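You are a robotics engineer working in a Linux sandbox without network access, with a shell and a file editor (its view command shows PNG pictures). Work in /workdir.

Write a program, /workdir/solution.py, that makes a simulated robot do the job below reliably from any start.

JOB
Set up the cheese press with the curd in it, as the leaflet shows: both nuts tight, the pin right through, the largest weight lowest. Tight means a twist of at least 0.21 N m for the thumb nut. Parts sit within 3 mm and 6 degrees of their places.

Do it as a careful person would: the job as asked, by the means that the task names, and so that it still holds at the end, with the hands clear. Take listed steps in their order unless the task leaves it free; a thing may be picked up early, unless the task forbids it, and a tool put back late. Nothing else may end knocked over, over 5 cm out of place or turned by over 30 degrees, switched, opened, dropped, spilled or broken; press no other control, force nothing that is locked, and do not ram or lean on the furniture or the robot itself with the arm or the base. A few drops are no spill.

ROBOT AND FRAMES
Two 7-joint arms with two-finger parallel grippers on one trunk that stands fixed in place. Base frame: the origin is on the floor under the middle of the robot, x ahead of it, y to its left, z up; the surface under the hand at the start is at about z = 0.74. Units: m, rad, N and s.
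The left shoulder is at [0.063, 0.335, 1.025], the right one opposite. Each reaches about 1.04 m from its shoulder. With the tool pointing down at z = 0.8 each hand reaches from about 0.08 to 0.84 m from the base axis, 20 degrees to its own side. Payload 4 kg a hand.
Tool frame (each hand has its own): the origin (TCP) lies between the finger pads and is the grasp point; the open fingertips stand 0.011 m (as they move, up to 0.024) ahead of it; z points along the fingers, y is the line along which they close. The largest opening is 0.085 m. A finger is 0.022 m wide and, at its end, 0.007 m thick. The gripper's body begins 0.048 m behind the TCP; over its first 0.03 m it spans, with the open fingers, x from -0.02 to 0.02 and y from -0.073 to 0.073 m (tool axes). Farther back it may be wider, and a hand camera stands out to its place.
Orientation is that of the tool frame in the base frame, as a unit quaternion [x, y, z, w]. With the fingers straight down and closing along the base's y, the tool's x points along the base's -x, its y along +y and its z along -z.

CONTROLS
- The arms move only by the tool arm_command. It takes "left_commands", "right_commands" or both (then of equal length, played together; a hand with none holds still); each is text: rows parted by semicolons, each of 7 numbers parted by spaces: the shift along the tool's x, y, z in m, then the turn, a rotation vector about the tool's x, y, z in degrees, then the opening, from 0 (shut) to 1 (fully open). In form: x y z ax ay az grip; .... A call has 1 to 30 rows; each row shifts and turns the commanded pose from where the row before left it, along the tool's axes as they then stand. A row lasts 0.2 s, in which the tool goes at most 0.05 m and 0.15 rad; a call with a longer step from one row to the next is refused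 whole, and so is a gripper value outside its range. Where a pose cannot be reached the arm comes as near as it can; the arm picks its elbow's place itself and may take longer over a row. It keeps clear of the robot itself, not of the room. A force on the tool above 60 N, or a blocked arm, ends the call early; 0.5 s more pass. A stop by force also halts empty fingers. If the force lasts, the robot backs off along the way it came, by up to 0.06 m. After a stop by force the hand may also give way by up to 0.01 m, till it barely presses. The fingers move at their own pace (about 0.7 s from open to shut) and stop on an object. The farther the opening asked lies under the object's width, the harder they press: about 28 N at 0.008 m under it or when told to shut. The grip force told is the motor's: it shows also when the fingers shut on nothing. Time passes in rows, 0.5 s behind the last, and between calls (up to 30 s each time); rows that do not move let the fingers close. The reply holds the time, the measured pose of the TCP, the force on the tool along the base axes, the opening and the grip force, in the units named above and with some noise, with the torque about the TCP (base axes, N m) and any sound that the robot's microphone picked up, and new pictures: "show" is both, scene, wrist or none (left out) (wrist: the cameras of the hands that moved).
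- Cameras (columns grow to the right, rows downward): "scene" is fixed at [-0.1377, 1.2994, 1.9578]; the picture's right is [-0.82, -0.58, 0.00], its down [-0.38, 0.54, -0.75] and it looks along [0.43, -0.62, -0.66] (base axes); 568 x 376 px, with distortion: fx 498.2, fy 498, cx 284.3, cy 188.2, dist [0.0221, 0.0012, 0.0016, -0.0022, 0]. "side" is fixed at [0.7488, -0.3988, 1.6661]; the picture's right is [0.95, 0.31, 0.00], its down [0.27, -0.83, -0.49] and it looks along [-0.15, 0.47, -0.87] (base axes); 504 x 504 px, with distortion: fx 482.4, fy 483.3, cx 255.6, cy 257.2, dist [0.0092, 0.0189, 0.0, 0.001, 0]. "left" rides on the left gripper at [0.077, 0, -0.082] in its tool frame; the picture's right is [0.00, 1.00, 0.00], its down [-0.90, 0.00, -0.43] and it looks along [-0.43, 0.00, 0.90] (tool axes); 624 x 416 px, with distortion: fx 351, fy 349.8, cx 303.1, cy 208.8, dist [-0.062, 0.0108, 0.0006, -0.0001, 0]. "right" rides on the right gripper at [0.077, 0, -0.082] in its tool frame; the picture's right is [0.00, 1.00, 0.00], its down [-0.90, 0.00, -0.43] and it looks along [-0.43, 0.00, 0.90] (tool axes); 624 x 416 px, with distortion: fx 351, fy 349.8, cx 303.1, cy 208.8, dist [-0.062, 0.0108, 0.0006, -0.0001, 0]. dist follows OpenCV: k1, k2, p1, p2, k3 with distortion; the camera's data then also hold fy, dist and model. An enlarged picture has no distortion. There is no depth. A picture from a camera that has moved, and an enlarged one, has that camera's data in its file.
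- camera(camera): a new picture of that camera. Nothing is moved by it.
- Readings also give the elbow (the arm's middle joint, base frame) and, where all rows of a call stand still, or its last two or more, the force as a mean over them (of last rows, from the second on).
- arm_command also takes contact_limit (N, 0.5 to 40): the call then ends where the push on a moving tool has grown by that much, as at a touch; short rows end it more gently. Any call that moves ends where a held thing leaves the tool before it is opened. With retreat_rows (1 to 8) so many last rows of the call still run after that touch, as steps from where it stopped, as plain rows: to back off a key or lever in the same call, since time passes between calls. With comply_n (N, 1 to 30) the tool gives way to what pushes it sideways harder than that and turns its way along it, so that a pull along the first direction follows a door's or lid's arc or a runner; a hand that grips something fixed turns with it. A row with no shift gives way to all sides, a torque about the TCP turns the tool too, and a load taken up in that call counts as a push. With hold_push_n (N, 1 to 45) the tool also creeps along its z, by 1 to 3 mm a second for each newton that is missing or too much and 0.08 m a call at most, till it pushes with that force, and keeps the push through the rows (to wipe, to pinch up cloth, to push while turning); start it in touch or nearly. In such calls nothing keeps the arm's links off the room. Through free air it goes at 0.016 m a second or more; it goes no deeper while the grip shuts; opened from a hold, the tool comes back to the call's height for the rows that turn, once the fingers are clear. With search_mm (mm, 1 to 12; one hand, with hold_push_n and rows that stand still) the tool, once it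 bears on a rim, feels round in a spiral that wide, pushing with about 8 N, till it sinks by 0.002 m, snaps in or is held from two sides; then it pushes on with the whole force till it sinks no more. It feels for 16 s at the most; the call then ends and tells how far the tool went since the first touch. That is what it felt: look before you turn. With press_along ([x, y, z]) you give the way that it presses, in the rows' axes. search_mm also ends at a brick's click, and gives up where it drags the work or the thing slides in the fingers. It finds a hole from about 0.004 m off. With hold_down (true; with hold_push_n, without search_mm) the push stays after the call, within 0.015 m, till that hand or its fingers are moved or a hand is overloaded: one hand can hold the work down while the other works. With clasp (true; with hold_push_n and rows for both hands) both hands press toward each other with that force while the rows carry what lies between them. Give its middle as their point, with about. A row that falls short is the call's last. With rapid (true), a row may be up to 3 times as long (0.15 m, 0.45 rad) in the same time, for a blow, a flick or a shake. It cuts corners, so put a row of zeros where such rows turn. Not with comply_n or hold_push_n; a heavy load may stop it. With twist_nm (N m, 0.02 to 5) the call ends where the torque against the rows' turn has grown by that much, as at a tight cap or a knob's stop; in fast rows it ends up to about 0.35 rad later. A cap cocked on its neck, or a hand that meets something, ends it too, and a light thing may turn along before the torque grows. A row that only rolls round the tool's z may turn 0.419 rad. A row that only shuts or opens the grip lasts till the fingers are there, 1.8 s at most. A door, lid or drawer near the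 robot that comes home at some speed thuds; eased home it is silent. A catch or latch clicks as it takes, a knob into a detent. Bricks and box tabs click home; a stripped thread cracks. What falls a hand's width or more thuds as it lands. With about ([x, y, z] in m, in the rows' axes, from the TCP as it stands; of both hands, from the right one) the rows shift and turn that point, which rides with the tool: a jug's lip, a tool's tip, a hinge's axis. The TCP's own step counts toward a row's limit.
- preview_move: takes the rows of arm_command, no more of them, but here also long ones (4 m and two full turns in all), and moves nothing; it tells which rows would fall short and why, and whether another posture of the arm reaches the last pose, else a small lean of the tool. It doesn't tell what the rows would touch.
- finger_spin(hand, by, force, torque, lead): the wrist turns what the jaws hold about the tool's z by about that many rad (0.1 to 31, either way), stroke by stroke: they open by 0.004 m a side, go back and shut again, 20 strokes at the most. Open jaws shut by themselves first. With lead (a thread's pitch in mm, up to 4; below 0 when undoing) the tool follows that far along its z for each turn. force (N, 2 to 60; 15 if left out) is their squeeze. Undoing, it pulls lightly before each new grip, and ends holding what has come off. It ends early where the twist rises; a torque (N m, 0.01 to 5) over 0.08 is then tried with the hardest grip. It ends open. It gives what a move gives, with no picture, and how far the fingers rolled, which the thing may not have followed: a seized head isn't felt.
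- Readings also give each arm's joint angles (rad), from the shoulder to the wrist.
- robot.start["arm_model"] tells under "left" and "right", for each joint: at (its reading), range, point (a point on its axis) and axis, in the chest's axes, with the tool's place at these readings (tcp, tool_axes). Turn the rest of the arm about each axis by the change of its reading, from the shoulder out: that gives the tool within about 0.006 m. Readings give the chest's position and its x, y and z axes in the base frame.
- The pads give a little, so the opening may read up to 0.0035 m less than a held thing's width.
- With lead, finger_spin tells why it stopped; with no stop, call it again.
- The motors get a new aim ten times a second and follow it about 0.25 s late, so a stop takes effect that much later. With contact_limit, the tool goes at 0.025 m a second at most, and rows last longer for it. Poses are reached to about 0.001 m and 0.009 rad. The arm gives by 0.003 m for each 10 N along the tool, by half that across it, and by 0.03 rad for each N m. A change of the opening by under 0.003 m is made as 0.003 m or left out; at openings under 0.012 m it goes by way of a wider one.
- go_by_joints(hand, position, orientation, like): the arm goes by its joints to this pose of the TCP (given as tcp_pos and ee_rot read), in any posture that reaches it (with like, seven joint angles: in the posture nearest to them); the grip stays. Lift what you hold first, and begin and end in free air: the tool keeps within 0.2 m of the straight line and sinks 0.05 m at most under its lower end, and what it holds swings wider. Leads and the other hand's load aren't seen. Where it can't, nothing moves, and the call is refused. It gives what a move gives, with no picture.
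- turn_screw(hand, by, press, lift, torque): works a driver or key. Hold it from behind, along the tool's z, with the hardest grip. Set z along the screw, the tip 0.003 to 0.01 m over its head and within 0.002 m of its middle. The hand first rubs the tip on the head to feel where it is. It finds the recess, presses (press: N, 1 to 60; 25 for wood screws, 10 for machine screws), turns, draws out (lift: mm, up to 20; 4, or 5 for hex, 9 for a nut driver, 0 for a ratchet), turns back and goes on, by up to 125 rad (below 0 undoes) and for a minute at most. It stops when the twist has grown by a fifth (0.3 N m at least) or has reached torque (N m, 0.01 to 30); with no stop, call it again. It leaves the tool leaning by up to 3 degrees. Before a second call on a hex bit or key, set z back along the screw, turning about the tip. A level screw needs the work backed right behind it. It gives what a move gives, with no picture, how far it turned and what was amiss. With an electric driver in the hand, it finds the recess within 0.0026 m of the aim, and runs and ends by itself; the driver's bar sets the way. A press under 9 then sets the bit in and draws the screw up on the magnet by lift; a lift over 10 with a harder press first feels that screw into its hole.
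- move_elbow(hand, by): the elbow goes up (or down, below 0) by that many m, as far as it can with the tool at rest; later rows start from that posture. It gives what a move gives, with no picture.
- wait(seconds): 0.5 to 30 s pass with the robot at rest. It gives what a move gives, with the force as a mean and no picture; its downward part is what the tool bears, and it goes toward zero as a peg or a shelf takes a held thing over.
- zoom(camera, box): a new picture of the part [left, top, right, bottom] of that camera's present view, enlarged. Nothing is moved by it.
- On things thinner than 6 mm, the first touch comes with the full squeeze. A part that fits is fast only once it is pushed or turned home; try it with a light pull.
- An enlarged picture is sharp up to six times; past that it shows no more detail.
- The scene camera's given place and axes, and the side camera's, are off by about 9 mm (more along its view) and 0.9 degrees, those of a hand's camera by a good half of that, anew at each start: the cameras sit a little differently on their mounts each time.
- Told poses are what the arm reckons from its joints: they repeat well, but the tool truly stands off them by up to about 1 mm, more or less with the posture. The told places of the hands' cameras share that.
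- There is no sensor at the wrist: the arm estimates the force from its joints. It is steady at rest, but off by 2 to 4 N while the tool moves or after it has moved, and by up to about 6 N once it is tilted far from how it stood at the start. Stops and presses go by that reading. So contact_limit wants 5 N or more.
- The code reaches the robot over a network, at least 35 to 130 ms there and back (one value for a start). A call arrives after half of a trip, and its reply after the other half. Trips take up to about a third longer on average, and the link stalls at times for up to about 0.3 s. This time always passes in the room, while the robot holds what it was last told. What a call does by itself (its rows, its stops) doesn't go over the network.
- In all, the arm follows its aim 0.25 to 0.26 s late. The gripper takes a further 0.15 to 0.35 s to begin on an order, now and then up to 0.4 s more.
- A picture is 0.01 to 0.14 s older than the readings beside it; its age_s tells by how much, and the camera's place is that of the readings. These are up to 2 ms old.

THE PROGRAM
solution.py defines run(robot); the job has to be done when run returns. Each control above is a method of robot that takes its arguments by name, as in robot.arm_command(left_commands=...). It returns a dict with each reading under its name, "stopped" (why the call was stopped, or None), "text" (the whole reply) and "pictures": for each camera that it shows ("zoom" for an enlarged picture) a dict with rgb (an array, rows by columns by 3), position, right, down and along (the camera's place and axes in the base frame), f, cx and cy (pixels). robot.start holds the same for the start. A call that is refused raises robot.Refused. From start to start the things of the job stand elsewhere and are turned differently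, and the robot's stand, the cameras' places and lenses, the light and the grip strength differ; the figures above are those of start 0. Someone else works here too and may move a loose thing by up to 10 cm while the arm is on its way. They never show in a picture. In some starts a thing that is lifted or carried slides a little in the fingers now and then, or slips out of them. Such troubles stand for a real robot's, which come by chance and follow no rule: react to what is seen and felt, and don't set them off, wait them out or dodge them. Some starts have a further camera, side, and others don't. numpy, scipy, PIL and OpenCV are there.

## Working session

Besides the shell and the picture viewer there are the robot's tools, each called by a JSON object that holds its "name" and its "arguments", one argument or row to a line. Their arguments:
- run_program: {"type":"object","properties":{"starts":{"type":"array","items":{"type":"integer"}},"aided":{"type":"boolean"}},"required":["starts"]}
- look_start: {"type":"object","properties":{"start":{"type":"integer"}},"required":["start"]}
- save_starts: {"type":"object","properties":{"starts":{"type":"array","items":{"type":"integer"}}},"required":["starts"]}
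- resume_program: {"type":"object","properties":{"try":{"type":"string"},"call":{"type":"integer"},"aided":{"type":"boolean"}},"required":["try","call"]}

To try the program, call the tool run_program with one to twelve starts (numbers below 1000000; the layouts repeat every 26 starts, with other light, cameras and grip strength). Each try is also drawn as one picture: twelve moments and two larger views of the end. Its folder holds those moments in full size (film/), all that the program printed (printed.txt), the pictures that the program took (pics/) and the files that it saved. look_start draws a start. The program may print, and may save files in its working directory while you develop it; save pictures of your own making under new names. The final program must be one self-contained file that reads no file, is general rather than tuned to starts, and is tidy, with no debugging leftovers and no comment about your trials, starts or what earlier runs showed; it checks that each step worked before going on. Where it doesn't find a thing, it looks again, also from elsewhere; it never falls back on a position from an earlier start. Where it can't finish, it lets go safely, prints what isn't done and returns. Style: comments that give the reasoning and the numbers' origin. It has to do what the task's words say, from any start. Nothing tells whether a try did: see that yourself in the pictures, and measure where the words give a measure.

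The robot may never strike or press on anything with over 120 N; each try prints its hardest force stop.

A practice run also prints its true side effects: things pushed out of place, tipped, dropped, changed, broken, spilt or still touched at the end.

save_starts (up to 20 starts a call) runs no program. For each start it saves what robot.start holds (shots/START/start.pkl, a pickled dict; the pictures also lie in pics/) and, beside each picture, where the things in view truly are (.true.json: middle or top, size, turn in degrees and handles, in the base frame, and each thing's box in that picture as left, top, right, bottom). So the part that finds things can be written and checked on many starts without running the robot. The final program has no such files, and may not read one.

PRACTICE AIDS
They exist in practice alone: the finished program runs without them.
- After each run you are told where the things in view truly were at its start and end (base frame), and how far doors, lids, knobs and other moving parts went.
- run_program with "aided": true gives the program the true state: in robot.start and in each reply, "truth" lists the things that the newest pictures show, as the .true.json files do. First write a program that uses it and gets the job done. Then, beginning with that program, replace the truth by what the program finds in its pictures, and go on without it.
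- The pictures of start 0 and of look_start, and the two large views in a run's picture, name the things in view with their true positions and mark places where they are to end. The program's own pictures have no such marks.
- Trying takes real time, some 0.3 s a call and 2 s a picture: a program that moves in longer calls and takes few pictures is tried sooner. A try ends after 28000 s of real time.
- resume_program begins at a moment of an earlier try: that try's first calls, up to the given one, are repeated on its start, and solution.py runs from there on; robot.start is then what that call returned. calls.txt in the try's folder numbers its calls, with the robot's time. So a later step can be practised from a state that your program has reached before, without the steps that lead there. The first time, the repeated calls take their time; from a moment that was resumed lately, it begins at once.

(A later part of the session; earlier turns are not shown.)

View /workdir/dev/v.png

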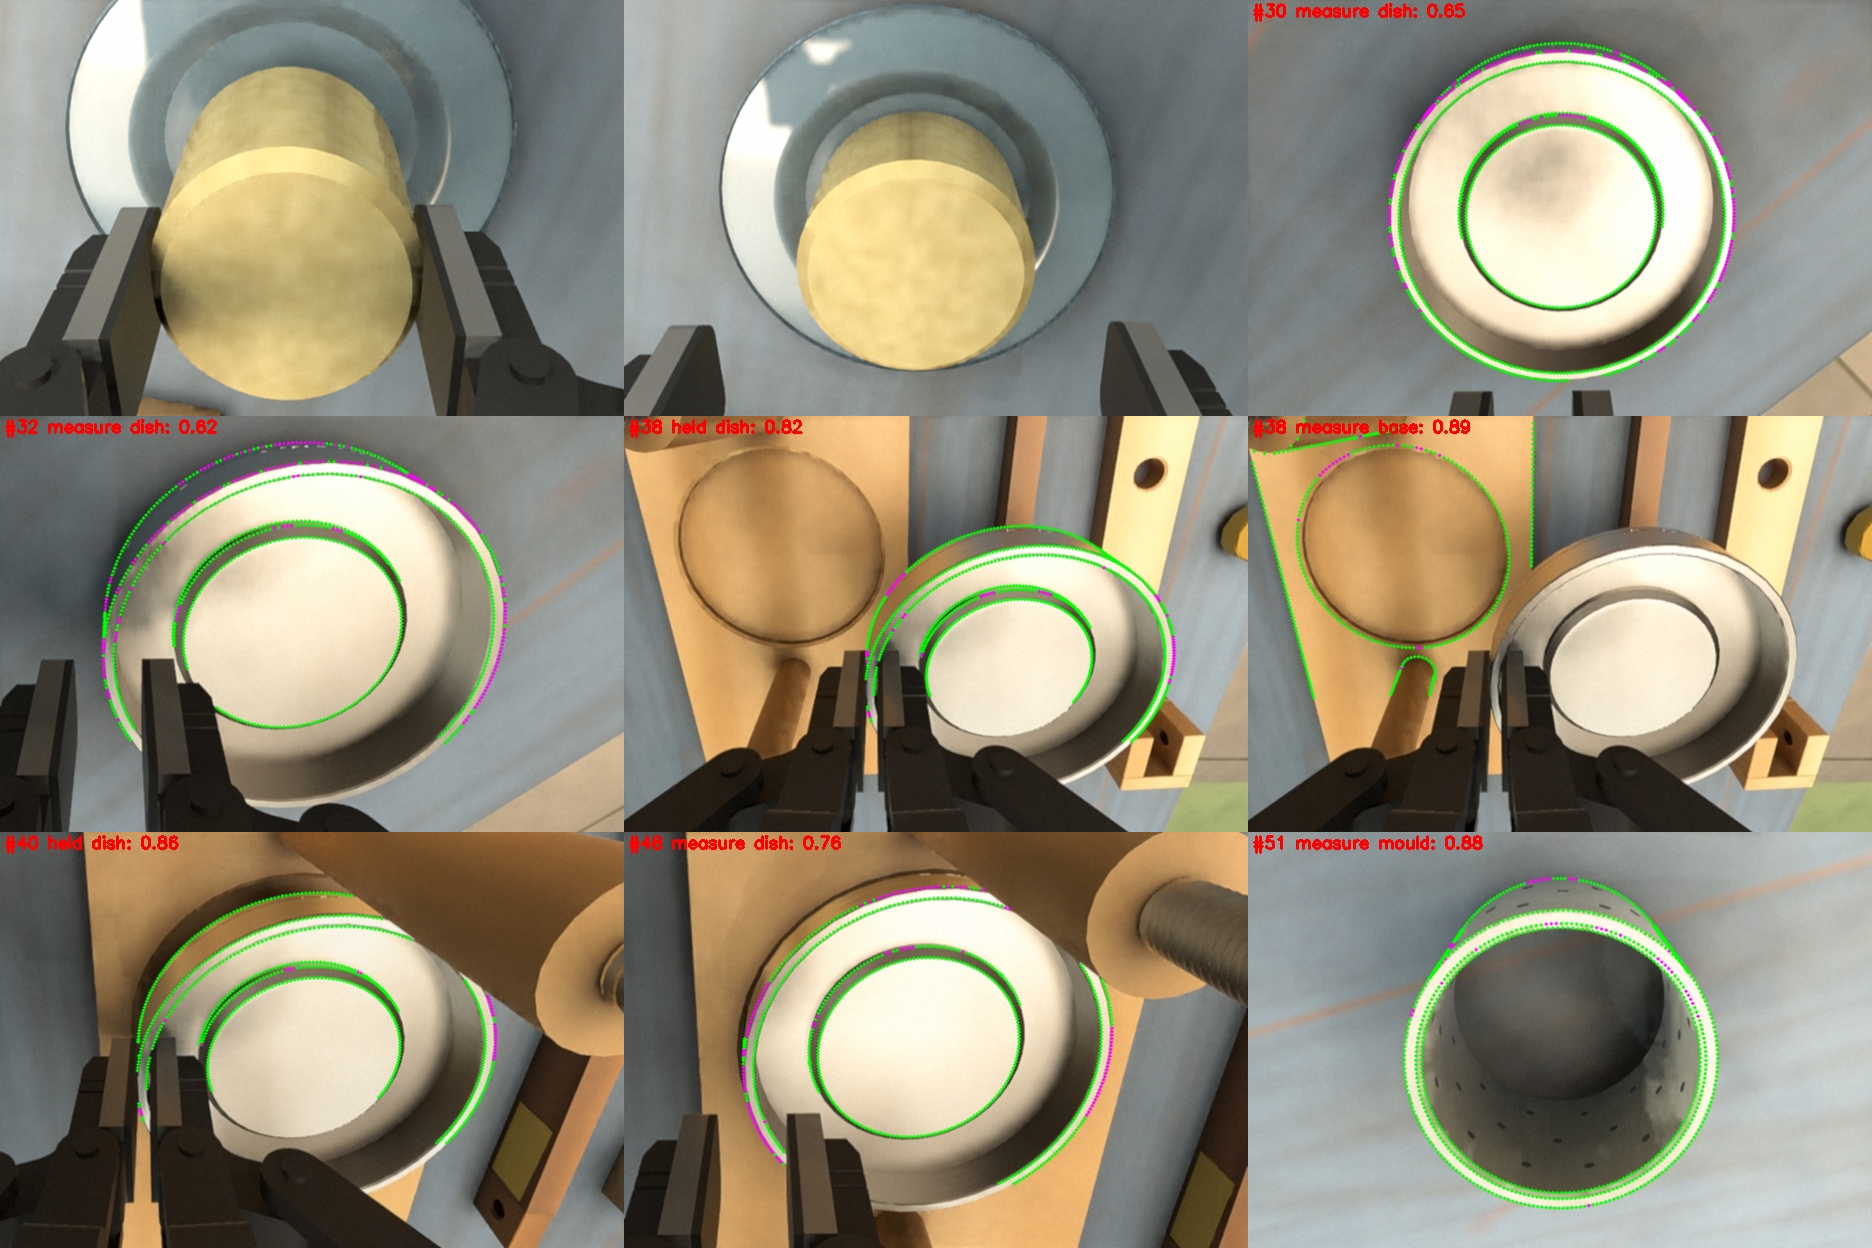

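```bash
cd /workdir; wc -l src/*.py dev/*; cat src/00_head.py src/10_geometry.py src/20_parts.py
```

```text
      15 src/00_head.py
     219 src/10_geometry.py
     165 src/20_parts.py
     254 src/30_vision.py
     224 src/40_hand.py
     100 src/50_plan.py
     155 src/60_bench.py
     197 src/70_job.py
      38 dev/ba.py
       0 dev/ba009.pkl
       8 dev/build.sh
      49 dev/geo.py
      65 dev/jf.py
      29 dev/jf2.py
      40 dev/jf3.py
      61 dev/jf4.py
       6 dev/jfL.pkl
      16 dev/kin.py
      12 dev/ld.py
      22 dev/lib0.py
      21 dev/log.py
   12065 dev/m0.png
    9953 dev/m12.png
   10178 dev/m18.png
    4390 dev/m24.png
   10982 dev/m6.png
      52 dev/models0.py
      17 dev/mont.py
      20 dev/mz.py
       1 dev/roll.pkl
    9653 dev/s18.png
    7493 dev/s7.png
       3 dev/src.py
      20 dev/t1.py
      17 dev/t2.py
      26 dev/t_plan.py
      19 dev/t_votes.py
      16 dev/tr.py
      22 dev/trace.py
   10311 dev/v.png
      15 dev/x_job.py
      25 dev/x_survey.py
   76974 total
"""Set up the cheese press as its leaflet shows."""

import collections
import functools
import itertools
import math

import cv2
import numpy as np
from scipy import ndimage
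from scipy.spatial import Delaunay, cKDTree
from scipy.spatial.transform import Rotation

PIXEL_CENTRE = 0.5

# ---------------------------------------------------------------- frames

MM = 0.001
DEG = math.pi / 180
X, Y, Z = np.eye(3)


def unit(v):
    v = np.asarray(v, float)
    return v / np.linalg.norm(v, axis=-1, keepdims=True)


def frame(origin=(0, 0, 0), turn=None):
    """4 x 4 pose from an origin and a rotation matrix."""
    pose = np.eye(4)
    pose[:3, 3] = origin
    if turn is not None:
        pose[:3, :3] = turn
    return pose


def spin(vector):
    """Rotation matrix of a rotation vector."""
    return cv2.Rodrigues(np.asarray(vector, float))[0]


def turn_of(matrix):
    """Rotation vector of a rotation matrix."""
    return Rotation.from_matrix(matrix[:3, :3]).as_rotvec()


def level(origin, yaw=0.0):
    """Pose of an upright thing."""
    return frame(origin, spin(Z * yaw))


def yaw_of(pose):
    return math.atan2(pose[1, 0], pose[0, 0])


def tilt_of(pose):
    return math.acos(min(1.0, max(-1.0, pose[2, 2])))


def wrap(angle, period=2 * math.pi):
    return (angle + period / 2) % period - period / 2


def inverse(pose):
    return frame(-pose[:3, :3].T @ pose[:3, 3], pose[:3, :3].T)


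def apply(pose, points):
    return np.asarray(points) @ pose[:3, :3].T + pose[:3, 3]


def shifted(pose, by):
    return frame(pose[:3, 3] + by, pose[:3, :3])


def turned(pose, vector, pivot):
    turn = spin(vector)
    return frame(pivot + turn @ (pose[:3, 3] - pivot), turn @ pose[:3, :3])


def gap(a, b):
    """Distance between the origins of two poses."""
    return float(np.linalg.norm(a[:3, 3] - b[:3, 3]))


# ---------------------------------------------------------------- shapes

class Shape:
    """A part as boxes and rods, for hiding and clearance, and as the edges that show in a picture.

    It is built in millimetres and answers in metres.
    """

    def __init__(self, step=1.5):
        self.step = step
        self.boxes, self.rods, self.sides = [], [], []
        self.points, self.tangents = np.zeros((0, 3)), np.zeros((0, 3))

    def _add(self, points, tangents):
        self.points = np.vstack([self.points, points * MM])
        self.tangents = np.vstack([self.tangents, np.broadcast_to(tangents, points.shape)])
        return self

    def _shares(self, length, least):
        count = max(least, round(length / self.step + 0.013))
        return (np.arange(count)[:, None] + 0.5) / count

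    def line(self, *corners):
        corners = np.array(corners, float)
        for a, b in zip(corners, corners[1:]):
            self._add(a + self._shares(np.linalg.norm(b - a), 2) * (b - a), unit(b - a))
        return self

    def ring(self, centre, radius, axis=2):
        u, v = np.eye(3)[(axis + 1) % 3], np.eye(3)[(axis + 2) % 3]
        angle = 2 * math.pi * self._shares(2 * math.pi * radius, 24)
        cos, sin = np.cos(angle), np.sin(angle)
        return self._add(np.array(centre, float) + radius * (cos * u + sin * v), cos * v - sin * u)

    def box(self, xs, ys, zs, edges=True):
        spans = np.sort(np.array([xs, ys, zs], float))
        self.boxes.append((spans.mean(1) * MM, np.diff(spans)[:, 0] / 2 * MM))
        if edges:
            for axis in range(3):
                for u, v in itertools.product(spans[(axis + 1) % 3], spans[(axis + 2) % 3]):
                    self.line(*(np.roll([end, u, v], axis) for end in spans[axis]))
        return self

    def rod(self, span, radius, at=(0, 0), axis=2, bore=0.0, bevel=(0, 0), edges=True):
        """A cylinder or tube along an axis. A bevel of None leaves that end's rim out of the edges."""
        def on_axis(along):
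            return np.roll([along, at[0], at[1]], axis).astype(float)

        self.rods.append((on_axis(np.mean(span)) * MM, axis, (span[1] - span[0]) / 2 * MM, radius * MM, bore * MM))
        if edges:
            low, high = span[0] + (bevel[0] or 0), span[1] - (bevel[1] or 0)
            for end, shoulder, cut in zip(span, (low, high), bevel):
                if cut is not None:
                    self.ring(on_axis(shoulder), radius, axis)
                if cut:
                    self.ring(on_axis(end), radius - cut, axis)
            spine = on_axis(low) + self._shares(high - low, 2) * (on_axis(high) - on_axis(low))
            self.sides.append((spine * MM, np.eye(3)[axis], radius * MM))
        return self

    def wires(self):
        """Points along the edges of all solids, for telling how near they come to another shape."""
        wire = Shape(4)
        for centre, half in self.boxes:
            spans = np.c_[centre - half, centre + half] / MM
            wire.box(*spans)._add(np.array(list(itertools.product(*spans))), X)
        for centre, axis, half, radius, _ in self.rods:
            for along in np.linspace(-half, half, 2 + int(half / (5 * MM))):
                wire.ring((centre + along * np.eye(3)[axis]) / MM, radius / MM, axis)
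        return wire.points

    def middle(self):
        return (self.wires.max(0) + self.wires.min(0)) / 2

    def half(self):
        return self.wires.max(0) - self.middle

    def edges(self, eye):
        """Points and tangents of all edges, with the rods' outlines as seen from eye (own frame)."""
        points, tangents = [self.points], [self.tangents]
        for spine, axis, radius in self.sides:
            out = eye - spine[0]
            out -= axis * (out @ axis)
            far = max(np.linalg.norm(out), radius * 1.001)
            cos = radius / far
            for sign in (-1, 1):
                offset = radius * (cos * out + sign * math.sqrt(1 - cos * cos) * np.cross(axis, out)) / far
                points.append(spine + offset)
                tangents.append(np.broadcast_to(axis, spine.shape))
        return np.vstack(points), np.vstack(tangents)

    def hides(self, eye, points, shrink):
        """Which of the points lie behind the solids, shrunk so that their own surface stays visible."""
        rays = points - eye
        rays = np.where(np.abs(rays) < 1e-9, 1e-9, rays)
        hidden = np.zeros(len(points), bool)
        for centre, half in self.boxes:
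            half = np.maximum(half - shrink, 1e-5)
            a, b = (centre - half - eye) / rays, (centre + half - eye) / rays
            hidden |= np.maximum(np.minimum(a, b).max(1), 0) < np.minimum(np.maximum(a, b).min(1), 1)
        for centre, axis, half, radius, bore in self.rods:
            start, across = eye - centre, [k for k in range(3) if k != axis]
            half = max(half - shrink, 1e-5)
            a, b = (-half - start[axis]) / rays[:, axis], (half - start[axis]) / rays[:, axis]
            speed = (rays[:, across] ** 2).sum(1)
            middle = -(rays[:, across] @ start[across]) / speed
            miss = start[across] @ start[across] - middle ** 2 * speed
            chord = np.sqrt(np.maximum((radius - shrink) ** 2 - miss, 0) / speed)
            enter = np.maximum(np.maximum(np.minimum(a, b), middle - chord), 0)
            leave = np.minimum(np.minimum(np.maximum(a, b), middle + chord), 1)
            hit = enter < leave
            if bore:
                chord = np.sqrt(np.maximum((bore + shrink) ** 2 - miss, 0) / speed)
                hit &= (enter < middle - chord) | (leave > middle + chord)
            hidden |= hit
        return hidden

    def distance(self, points):
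        """Signed distance of points (own frame) from the solids."""
        def outside(excess):
            return np.linalg.norm(np.maximum(excess, 0), axis=1) + np.minimum(excess.max(1), 0)

        best = np.full(len(points), np.inf)
        for centre, half in self.boxes:
            best = np.minimum(best, outside(np.abs(points - centre) - half))
        for centre, axis, half, radius, bore in self.rods:
            local = points - centre
            out = np.linalg.norm(np.delete(local, axis, 1), axis=1)
            radial = np.maximum(out - radius, bore - out) if bore else out - radius
            best = np.minimum(best, outside(np.c_[radial, np.abs(local[:, axis]) - half]))
        return best


def clearance(shape, pose, others, enough):
    """How near a shape comes to other things, pairs of shape and pose; no more than enough is told."""
    least = enough
    for other, place in others:
        relative = inverse(place) @ pose
        apart = np.abs(apply(relative, shape.middle) - other.middle) - np.abs(relative[:3, :3]) @ shape.half - other.half
        if apart.max() < enough:
            for a, b, into in ((shape, other, relative), (other, shape, inverse(relative))):
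                points = apply(into, a.wires)
                points = points[(np.abs(points - b.middle) < b.half + enough).all(1)]
                if len(points):
                    least = min(least, b.distance(points).min())
    return least
# ---------------------------------------------------------------- parts

# All sizes are in millimetres, measured on close pictures of the parts. Each part's frame has z up
# from its underside as it stands in the finished press.

TABLE = 0.74


def base_shape():
    """Origin under the recess; the long end, over which the weights hang, is +x."""
    shape = Shape(2).box((-140, 180), (-60, 60), (0, 20)).ring((0, 0, 20), 49.5).ring((0, 0, 18.5), 48)
    for x in (-64, 64):
        shape.rod((20, 115), 9, at=(x, 0)).rod((115, 145), 4, at=(x, 0), bevel=(None, 0.5))
    return shape


def rail_shape():
    """Origin under the plunger's hole; the fork is at -x."""
    end, back, front, slot, floor = -137, -129.2, -105.3, 6.75, 40.2
    shape = Shape().box((end, 82), (-16, 16), (0, 14), edges=False)
    shape.box((end, front), (-16, 16), (0, floor), edges=False).box((end, back), (-16, 16), (0, 65), edges=False)
    for side in (-1, 1):
        y, inner = side * 16, side * slot
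        shape.box((end, front), (inner, y), (0, 65), edges=False)
        shape.line((end, y, 0), (82, y, 0), (82, y, 14), (front, y, 14), (front, y, 65), (end, y, 65), (end, y, 0))
        shape.line((front, y, 65), (front, inner, 65), (back, inner, 65), (back, 0, 65))
        shape.line((front, inner, 65), (front, inner, floor), (front, 0, floor))
        shape.ring((side * 64, 0, 14), 5.77).ring((-117.3, y, 53), 4.76, axis=1)
    for x, z in ((end, 0), (end, 65), (82, 0), (82, 14), (front, 14)):
        shape.line((x, -16, z), (x, 16, z))
    return shape.ring((0, 0, 14), 7.8)


def arm_shape():
    """Origin under the eye; it tapers toward the pan with its peg at +x."""
    shape = Shape().box((-11.5, 13), (-6, 6), (0, 24), edges=False).box((13, 267.5), (-6, 6), (0, 12), edges=False)
    for share in (0.125, 0.375, 0.625, 0.875):
        shape.box((13, 13 + 223 * share), (-6, 6), (0, 24 - 12 * share), edges=False)
    for y in (-6, 6):
        shape.line((250, y, 0), (-11.5, y, 0), (-11.5, y, 24), (13, y, 24), (236, y, 12), (250, y, 12))
        shape.ring((0, y, 12), 4.77, axis=1)
    for z in (0, 24):
        shape.line((-11.5, -6, z), (-11.5, 6, z))
    return shape.rod((0, 12), 18, at=(267.5, 0)).rod((12, 58), 4, at=(267.5, 0), bevel=(None, 1.5))


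def polygon(sides, radius, phase=0.0):
    angles = (np.arange(sides + 1) + phase) * 2 * math.pi / sides
    return list(zip(radius * np.cos(angles), radius * np.sin(angles)))


def pin_shape():
    """Origin where the shaft leaves the eight-sided head; the shaft points along z."""
    shape = Shape(0.8).rod((0, 38), 3, bevel=(None, None)).rod((-18, 0), 7.5, edges=False).ring((0, 0, 42), 1.5)
    corners = polygon(8, 7.5 / math.cos(math.pi / 8), 0.5)
    for z in (-18, 0):
        shape.line(*[(x, y, z) for x, y in corners])
    for x, y in corners[:-1]:
        shape.line((x, y, -18), (x, y, 0))
    return shape


def nut_shape():
    """A twelve-sided head on a collar; its corners stand only 0.5 mm over its flats, so it is drawn round."""
    shape = Shape(0.8).rod((4.8, 14), 13.7, bore=4.4, bevel=(0, 0.8)).rod((0, 4.8), 8, bore=4.4, edges=False)
    return shape.ring((0, 0, 14), 4.9)


def weight_shape(radius):
    return Shape(1).rod((0, 12), radius, bore=4.75, bevel=(1.2, 1.2)).ring((0, 0, 12), 6.25).ring((0, 0, 10.5), 4.75)


def card_shape():
    """The leaflet, an A3 sheet on a board; origin at its lower edge, x up the sheet."""
    shape = Shape(4).box((0, 297), (-210, 210), (-10, 0), edges=False)
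    return shape.line((297, -210, 0), (0, -210, 0), (0, 210, 0), (297, 210, 0))


def holder_shape():
    """A wooden stand with a socket and a cradle for the pin. It is not needed, but is in the way."""
    shape = Shape().box((-50, -10), (-12, 28), (0, 26)).ring((-30, 8, 26), 7).box((-10, 50), (-12, 28), (0, 8))
    shape.box((10, 40), (6, 28), (8, 17)).box((19, 31), (-28, -12), (0, 12.5))
    return shape.box((17, 21), (6, 28), (17, 22)).box((29, 33), (6, 28), (17, 22))


SHAPES = {
    "leaflet": card_shape(),
    "holder": holder_shape(),
    "saucer": Shape(2).rod((0, 5), 45, edges=False).rod((5, 14), 55, bore=40, bevel=(None, 0)),
    "base": base_shape(),
    "dish": (Shape(1).rod((0, 18), 47, bore=44.4).ring((0, 0, 18), 44.4)
             .rod((4, 9), 29.3, bevel=(0, 2.2)).rod((0, 4), 44.4, edges=False)),
    "mould": Shape(1).rod((0, 58), 33.5, bore=30).ring((0, 0, 58), 31).ring((0, 0, 57), 30),
    "curd": Shape(1).rod((0, 42), 28, bevel=(None, 3)),
    "follower": Shape(1).rod((0, 12), 29, bevel=(None, 0)).rod((12, 28), 13, bevel=(0, 1)),
    "rail": rail_shape(),
    "first nut": nut_shape(),
    "second nut": nut_shape(),
    "plunger": Shape(1).rod((0, 48), 6, bevel=(None, None)).rod((48, 62), 12, bevel=(0, 1)),
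    "arm": arm_shape(),
    "pin": pin_shape(),
    "large weight": weight_shape(27),
    "middle weight": weight_shape(22.5),
    "small weight": weight_shape(18.5),
}
ROUND = set(SHAPES) - {"leaflet", "holder", "base", "rail", "arm"}  # their turn about their own z does not matter


class Part:
    """Where a part belongs and how it is held. Lengths are given in millimetres and kept in metres.

    on, seat  the thing that locates it, and its origin's place in that thing's frame
    depth     how far it slides along its way in from the first possible touch to its seat
    marks     the points of that thing which have to be seen for aiming
    width     its size between the pads, which close along its y
    spots     where it may be pinched, the best first
    dip       how far below a spot the fingertips may reach
    lean      how far the tool may lean about the closing line, in degrees
    play      the room between it and each open pad
    early     how far short of its seat the fingers let go
    """

    def __init__(self, on, seat, depth, marks, width, spots, dip, lean=45, play=8, early=0,
                 turn=None, way=-Z, down=-Z):
        self.on, self.seat, self.lean = on, frame(np.array(seat) * MM, turn), lean * DEG
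        self.depth, self.width, self.dip, self.early = depth * MM, width * MM, dip * MM, early * MM
        self.marks, self.spots = np.array(marks) * MM, np.array(spots) * MM
        self.opening = min(width + 2 * play, 85) * MM
        self.way, self.down = way, down  # in its own frame


def circle(radius, z, x=0):
    return [(x + u, v, z) for u, v in polygon(8, radius)[:-1]]


def nut(x):
    return Part("base", (x, 0, 129), 16, circle(4, 145, x), 27.4, [(0, 0, 9.4)], 7, lean=35, play=6)


def weight(radius, below):
    return Part("arm", (267.5, 0, 12 + below), 46 - below, circle(4, 58, 267.5), 2 * radius, [(0, 0, 6)], 3.7)


# In the leaflet's order.
PARTS = {
    # The dish is wider than the jaws open, so it is taken by its wall.
    "dish": Part("base", (0, 0, 15), 5, circle(49.5, 20), 4, [(0, 45, 14)], 6, lean=20, play=5),
    "mould": Part("dish", (0, 0, 4), 5, circle(29.3, 9), 67, [(0, 0, 43), (0, 0, 51)], 8, play=7),
    "curd": Part("mould", (0, 0, 5), 53, circle(31, 58), 56, [(0, 0, 34)], 6, lean=25, early=27),
    "follower": Part("mould", (0, 0, 47), 11, circle(31, 58), 26, [(0, 0, 20)], 6),
    # The fork puts the rail's centre of mass near x = -56.
    "rail": Part("base", (0, 0, 115), 30, circle(4, 145, -64) + circle(4, 145, 64), 32,
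                 [(-48, 0, 7), (-32, 0, 7), (-64, 0, 7)], 4.7),
    "first nut": nut(-64),
    "second nut": nut(64),
    "plunger": Part("rail", (0, 0, -21), 35, circle(7.8, 14), 24, [(0, 0, 55)], 11, lean=55),
    "arm": Part("rail", (-117.3, 0, 41), 24, [(x, y, 65) for x in (-129, -106) for y in (-7, 7)], 12,
                [(80, 0, 10), (100, 0, 10), (60, 0, 10)], 7.5),
    # The pin goes in from the side with the label. The pads stay behind the face of its head.
    "pin": Part("rail", (-117.3, -16, 53), 42, [(x, y, 65) for x in (-137, -106) for y in (-16, 16)], 15,
                [(0, 0, -13.5), (0, 0, -18)], 5.3, play=6, turn=np.c_[-Z, -X, Y], way=Z, down=X),
    "large weight": weight(27, 0),
    "middle weight": weight(22.5, 12),
    "small weight": weight(18.5, 24),
}
```

```bash
cd /workdir; cat src/30_vision.py
```

```text
# ---------------------------------------------------------------- pictures

def in_sight(eye, points, things, margin):
    """Which points are not hidden from an eye by things that are thickened by a margin."""
    seen = np.ones(len(points), bool)
    rays = unit(points - eye)
    for shape, pose in things:
        toward = apply(pose, shape.middle) - eye
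        near = seen & (np.linalg.norm(np.cross(rays, toward), axis=1) < np.linalg.norm(shape.half) + 3 * MM)
        if near.any():
            back = inverse(pose)
            seen[near] = ~shape.hides(apply(back, eye), apply(back, points[near]), -margin)
    return seen


class View:
    """One picture, freed of distortion, with the pose of its camera and the edges found in it."""

    BINS = 8  # directions into which edges are sorted for a search

    def __init__(self, picture, pose):
        self.pose, self.back, self.eye = pose, inverse(pose), pose[:3, 3]
        self.f = float(picture["f"])
        self.centre = np.array([picture["cx"], picture["cy"]], float) - PIXEL_CENTRE
        rgb = np.ascontiguousarray(picture["rgb"])
        if picture.get("dist") is not None:
            def matrix(fy):
                return np.array([[self.f, 0, self.centre[0]], [0, fy, self.centre[1]], [0, 0, 1]])

            rgb = cv2.undistort(rgb, matrix(picture.get("fy", self.f)), np.array(picture["dist"], float),
                                None, matrix(self.f))
        self.rgb = rgb
        self.size = np.array(rgb.shape[1::-1])
        self.screens = []  # (shape, pose) of things that hide a part of the picture

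    def project(self, points):
        local = apply(self.back, points)
        return self.centre + self.f * local[..., :2] / np.maximum(local[..., 2:], 1e-3)

    def onto(self, pixels, height):
        """Where the rays of these pixels meet a level plane."""
        rays = np.c_[(pixels - self.centre) / self.f, np.ones(len(pixels))] @ self.pose[:3, :3].T
        return self.eye + rays * (height - self.eye[2]) / np.minimum(rays[:, 2:], -1e-3)

    def inside(self, pixels, border=3):
        return ((pixels >= border) & (pixels <= self.size - 1 - border)).all(-1)

    def shows(self, points, others=(), margin=0.3 * MM):
        """Which points are in the picture and not behind the hand or one of the other things."""
        return self.inside(self.project(points)) & in_sight(self.eye, points, [*self.screens, *others], margin)

    def edgels(self):
        """Places (to a fraction of a pixel), normal angles and strengths of the colour edges."""
        smooth = cv2.GaussianBlur(self.rgb.astype(np.float32), (0, 0), 0.9)
        gx, gy = (cv2.Scharr(smooth, -1, *order, scale=1 / 32) for order in ((1, 0), (0, 1)))
        xx, yy, xy = (gx * gx).sum(2), (gy * gy).sum(2), (gx * gy).sum(2)
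        strength = np.sqrt((xx + yy + np.hypot(xx - yy, 2 * xy)) / 2)
        angle = np.arctan2(2 * xy, xx - yy) / 2
        nx, ny = np.cos(angle), np.sin(angle)
        u, v = np.meshgrid(*(np.arange(n, dtype=np.float32) for n in self.size))
        ahead, behind = (cv2.remap(strength, u + k * nx, v + k * ny, cv2.INTER_LINEAR) for k in (1, -1))
        # The median strength is that of grain and noise; a real edge stands well above it.
        ridge = (strength > max(2.5, 3.5 * np.median(strength))) & (strength >= ahead) & (strength > behind)
        a, b, s = ahead[ridge], behind[ridge], strength[ridge]
        offset = (a - b) / (2 * (2 * s - a - b))
        return np.c_[u[ridge] + offset * nx[ridge], v[ridge] + offset * ny[ridge]], angle[ridge], s

    @staticmethod
    def key(pixels, angles):
        """Search key in which 10 degrees between two edges count like 1.4 pixels."""
        return np.c_[pixels, 4 * np.cos(2 * angles), 4 * np.sin(2 * angles)]

    def tree(self):
        return cKDTree(self.key(*self.edgels[:2]))

    def distances(self):
        """For each direction, every pixel's distance from the nearest edge that runs that way."""
        places, angles, _ = self.edgels
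        cells = np.clip(np.rint(places).astype(int), 0, self.size - 1)
        maps = []
        for k in range(self.BINS):
            empty = np.ones(self.rgb.shape[:2], np.uint8)
            chosen = cells[np.abs(wrap(angles - k * math.pi / self.BINS, math.pi)) < math.pi / self.BINS]
            empty[chosen[:, 1], chosen[:, 0]] = 0
            maps.append(np.pad(cv2.distanceTransform(empty, cv2.DIST_L2, 5)[1:-1, 1:-1], 1, constant_values=99))
        return np.array(maps)


def outline(view, shape, pose, others=()):
    """The shape's visible edge points, their pixels and the angles of their normals in the picture."""
    eye = apply(inverse(pose), view.eye)
    points, tangents = shape.edges(eye)
    keep = ~shape.hides(eye, points, 0.35 * MM)
    points, tangents = apply(pose, points[keep]), tangents[keep] @ pose[:3, :3].T
    keep = view.shows(points, others)
    points, tangents = points[keep], tangents[keep]
    pixels = view.project(points)
    along = view.project(points + 1e-4 * tangents) - pixels
    return points, pixels, np.arctan2(along[:, 0], -along[:, 1])


class Freedom:
    """The ways in which a pose may differ from a guess: shifts along and turns about given axes."""

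    def __init__(self, shifts, turns=(), pivot=(0, 0, 0)):
        """shifts and turns are vectors as long as the largest difference expected; pivot is in the part."""
        self.shifts = np.array([*shifts, *(0 * X for _ in turns)], float)
        self.turns = np.array([*(0 * X for _ in shifts), *turns], float)
        self.pivot = np.array(pivot, float)

    def moved(self, pose, amounts):
        return shifted(turned(pose, amounts @ self.turns, apply(pose, self.pivot)), amounts @ self.shifts)

    def flow(self, view, pose, points):
        """How each point's pixel moves with each freedom: points x 2 x freedoms."""
        arms = points - apply(pose, self.pivot)
        steps = self.shifts + np.cross(self.turns, arms[:, None])
        return (view.project(points[:, None] + 1e-3 * steps) - view.project(points)[:, None]).transpose(0, 2, 1) * 1e3


def search(sights, pose, freedom, others=(), keep=3):
    """Try a grid over the whole freedom and return the few poses that lie best on the pictures' edges."""
    data = []
    for view, shape in sights:
        points, pixels, angles = outline(view, shape, pose, others)
        pick = np.unique(np.linspace(0, len(points) - 1, min(len(points), 260 // len(sights))).astype(int))
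        if len(pick):
            bins = np.rint(angles[pick] * View.BINS / math.pi).astype(int) % View.BINS
            data.append((view, pixels[pick], bins, freedom.flow(view, pose, points[pick])))
    if not data:
        return []
    reach = np.sqrt(np.mean(np.concatenate([(flow ** 2).sum(1) for *_, flow in data]), 0))

    def scores(amounts, tolerance):
        total = np.zeros(len(amounts))
        for view, pixels, bins, flow in data:
            u, v = (np.clip(np.rint(pixels[:, k] + amounts @ flow[:, k].T), 0, view.size[k] - 1).astype(np.int32)
                    for k in (0, 1))
            total += np.maximum(1 - view.distances[bins, v, u] / tolerance, 0).sum(1)
        return total

    def grid(axes):
        return np.stack(np.meshgrid(*axes, indexing="ij"), -1).reshape(-1, len(axes))

    step = 1.5
    while np.prod(2 * np.ceil(reach / step) + 1) > 12000:
        step *= 1.15
    amounts = grid([np.linspace(-1, 1, 2 * int(math.ceil(r / step)) + 1) for r in reach])
    score = scores(amounts, 1.5 + step)
    found = []
    for _ in range(4 * keep):
        best, size = amounts[np.argmax(score)], step
        score[(np.abs((amounts - best) * reach) < 1.6 * step).all(1)] = -1
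        while size > 0.8:
            size /= 1.6
            near = best + grid([[0, -1, 1]] * len(reach)) * size / np.maximum(reach, size)
            best = near[np.argmax(scores(near, 1.5 + size))]
        found.append(best)
    found = np.array(found)
    return [freedom.moved(pose, best) for best in found[np.argsort(-scores(found, 2.0))[:keep]]]


def matches(view, pixels, angles):
    """Offsets along the normals to the nearest edges that run the same way, and the distances to them."""
    far, index = view.tree.query(view.key(pixels, angles))
    normals = np.c_[np.cos(angles), np.sin(angles)]
    return ((view.edgels[0][index] - pixels) * normals).sum(1), far, normals


Fit = collections.namedtuple("Fit", "pose support seen")


def refine(sights, pose, freedom, others=(), tolerances=(4, 3, 2, 1.5, 1.2, 1.2)):
    """Pull the outline onto the nearest edges. The support is the share of it that then lies on one."""
    total = np.zeros(len(freedom.shifts))
    support, seen = 0.0, 0
    for tolerance in tolerances:
        # A weak pull toward the guess keeps in place what the pictures leave open.
        normal, right = np.eye(len(total)) * 0.5, -0.5 * total
        support, seen = 0.0, 0
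        for view, shape in sights:
            points, pixels, angles = outline(view, shape, pose, others)
            if not len(points) or not len(view.edgels[0]):
                continue
            offsets, far, normals = matches(view, pixels, angles)
            near = far < tolerance + 2
            weights = near / (1 + (2 * offsets / tolerance) ** 2) ** 2
            slopes = np.einsum("nk,nkf->nf", normals, freedom.flow(view, pose, points))
            normal += slopes.T @ (slopes * weights[:, None])
            right += slopes.T @ (offsets * weights)
            slack = max(1.0, 0.25 * MM * view.f / np.linalg.norm(points[0] - view.eye))
            support += np.sum((far < slack + 2) * np.clip(1.5 - np.abs(offsets) / slack, 0, 1))
            seen += len(points)
        amounts = np.linalg.solve(normal, right)
        total += amounts
        pose = freedom.moved(pose, amounts)
    return Fit(pose, support / max(seen, 1), seen)


def locate(sights, pose, freedom, others=(), keep=3):
    """The pose within the freedom that the pictures support best; sights are pairs of view and shape."""
    fits = [refine(sights, start, freedom, others) for start in search(sights, pose, freedom, others, keep)]
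    return max(fits, key=lambda fit: fit.support * math.sqrt(fit.seen), default=Fit(pose, 0.0, 0))


def unexplained(view, known):
    """The strong edges of a picture that do not lie on the hand or on known things. Grain is weaker."""
    pixels, angles, strengths = view.edgels
    pixels, angles = pixels[strengths > 9], angles[strengths > 9]
    keep = view.shows(view.onto(pixels, TABLE), known, 2.5 * MM)
    return pixels[keep], angles[keep]


def votes(edges, shape, rest, area, any_turn, count):
    """Poses within an area of the table for which most edges vote; edges holds view, pixels and angles.

    rest is the thing's pose as it lies anywhere. Every piece of edge in a picture is taken in turn
    for every level edge of the shape, which gives the thing's turn and place.
    """
    cell, turns = 3 * MM, 1 if any_turn else 120
    rest = shifted(rest, -apply(rest, shape.middle) * [1, 1, 0])
    eye = apply(inverse(rest), Z * (TABLE + 0.44))
    points, tangents = shape.edges(eye)
    keep = ~shape.hides(eye, points, 0.35 * MM) & (np.abs(tangents @ rest[2, :3]) < 0.5)
    points, tangents = apply(rest, points[keep]), tangents[keep] @ rest[:3, :3].T
    if any_turn:  # one point stands for each ring
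        rings = np.rint(np.c_[np.hypot(points[:, 0], points[:, 1]), points[:, 2]] / (0.5 * MM))
        pick = np.unique(rings, axis=0, return_index=True)[1]
    else:
        pick = np.linspace(0, len(points) - 1, 80).astype(int)
    low = np.array(area[0])
    size = (turns, *np.ceil((area[1] - low) / cell).astype(int))
    ballots = []
    for view, pixels, angles in edges:
        ahead = pixels + np.c_[-np.sin(angles), np.cos(angles)]
        for point, tangent in zip(points[pick], tangents[pick]):
            places = view.onto(pixels, point[2])
            along = view.onto(ahead, point[2]) - places
            yaws = np.arctan2(along[:, 1], along[:, 0]) - math.atan2(tangent[1], tangent[0])
            for yaw in (yaws, yaws + math.pi):
                arm = np.exp(1j * yaw) * complex(*point[:2])
                cells = np.c_[np.rint(yaw * turns / (2 * math.pi)) % turns,
                              (places[:, :2] - np.c_[arm.real, arm.imag] - low) // cell].astype(int)
                ballots.append(np.ravel_multi_index(cells[((cells >= 0) & (cells < size)).all(1)].T, size))
    tally = np.bincount(np.concatenate(ballots), minlength=np.prod(size)).reshape(size).astype(np.float32)
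    tally = ndimage.gaussian_filter(tally, (0.6, 0.7, 0.7), mode=("wrap", "constant", "constant"), truncate=2)
    best, best_turn = tally.max(0), tally.argmax(0)
    peaks = np.argwhere((best == ndimage.maximum_filter(best, 7)) & (best > 0))
    peaks = peaks[np.argsort(-best[tuple(peaks.T)])[:count]]
    return [level([*(low + (peak + 0.5) * cell), 0], best_turn[tuple(peak)] * 2 * math.pi / turns) @ rest
            for peak in peaks]
```

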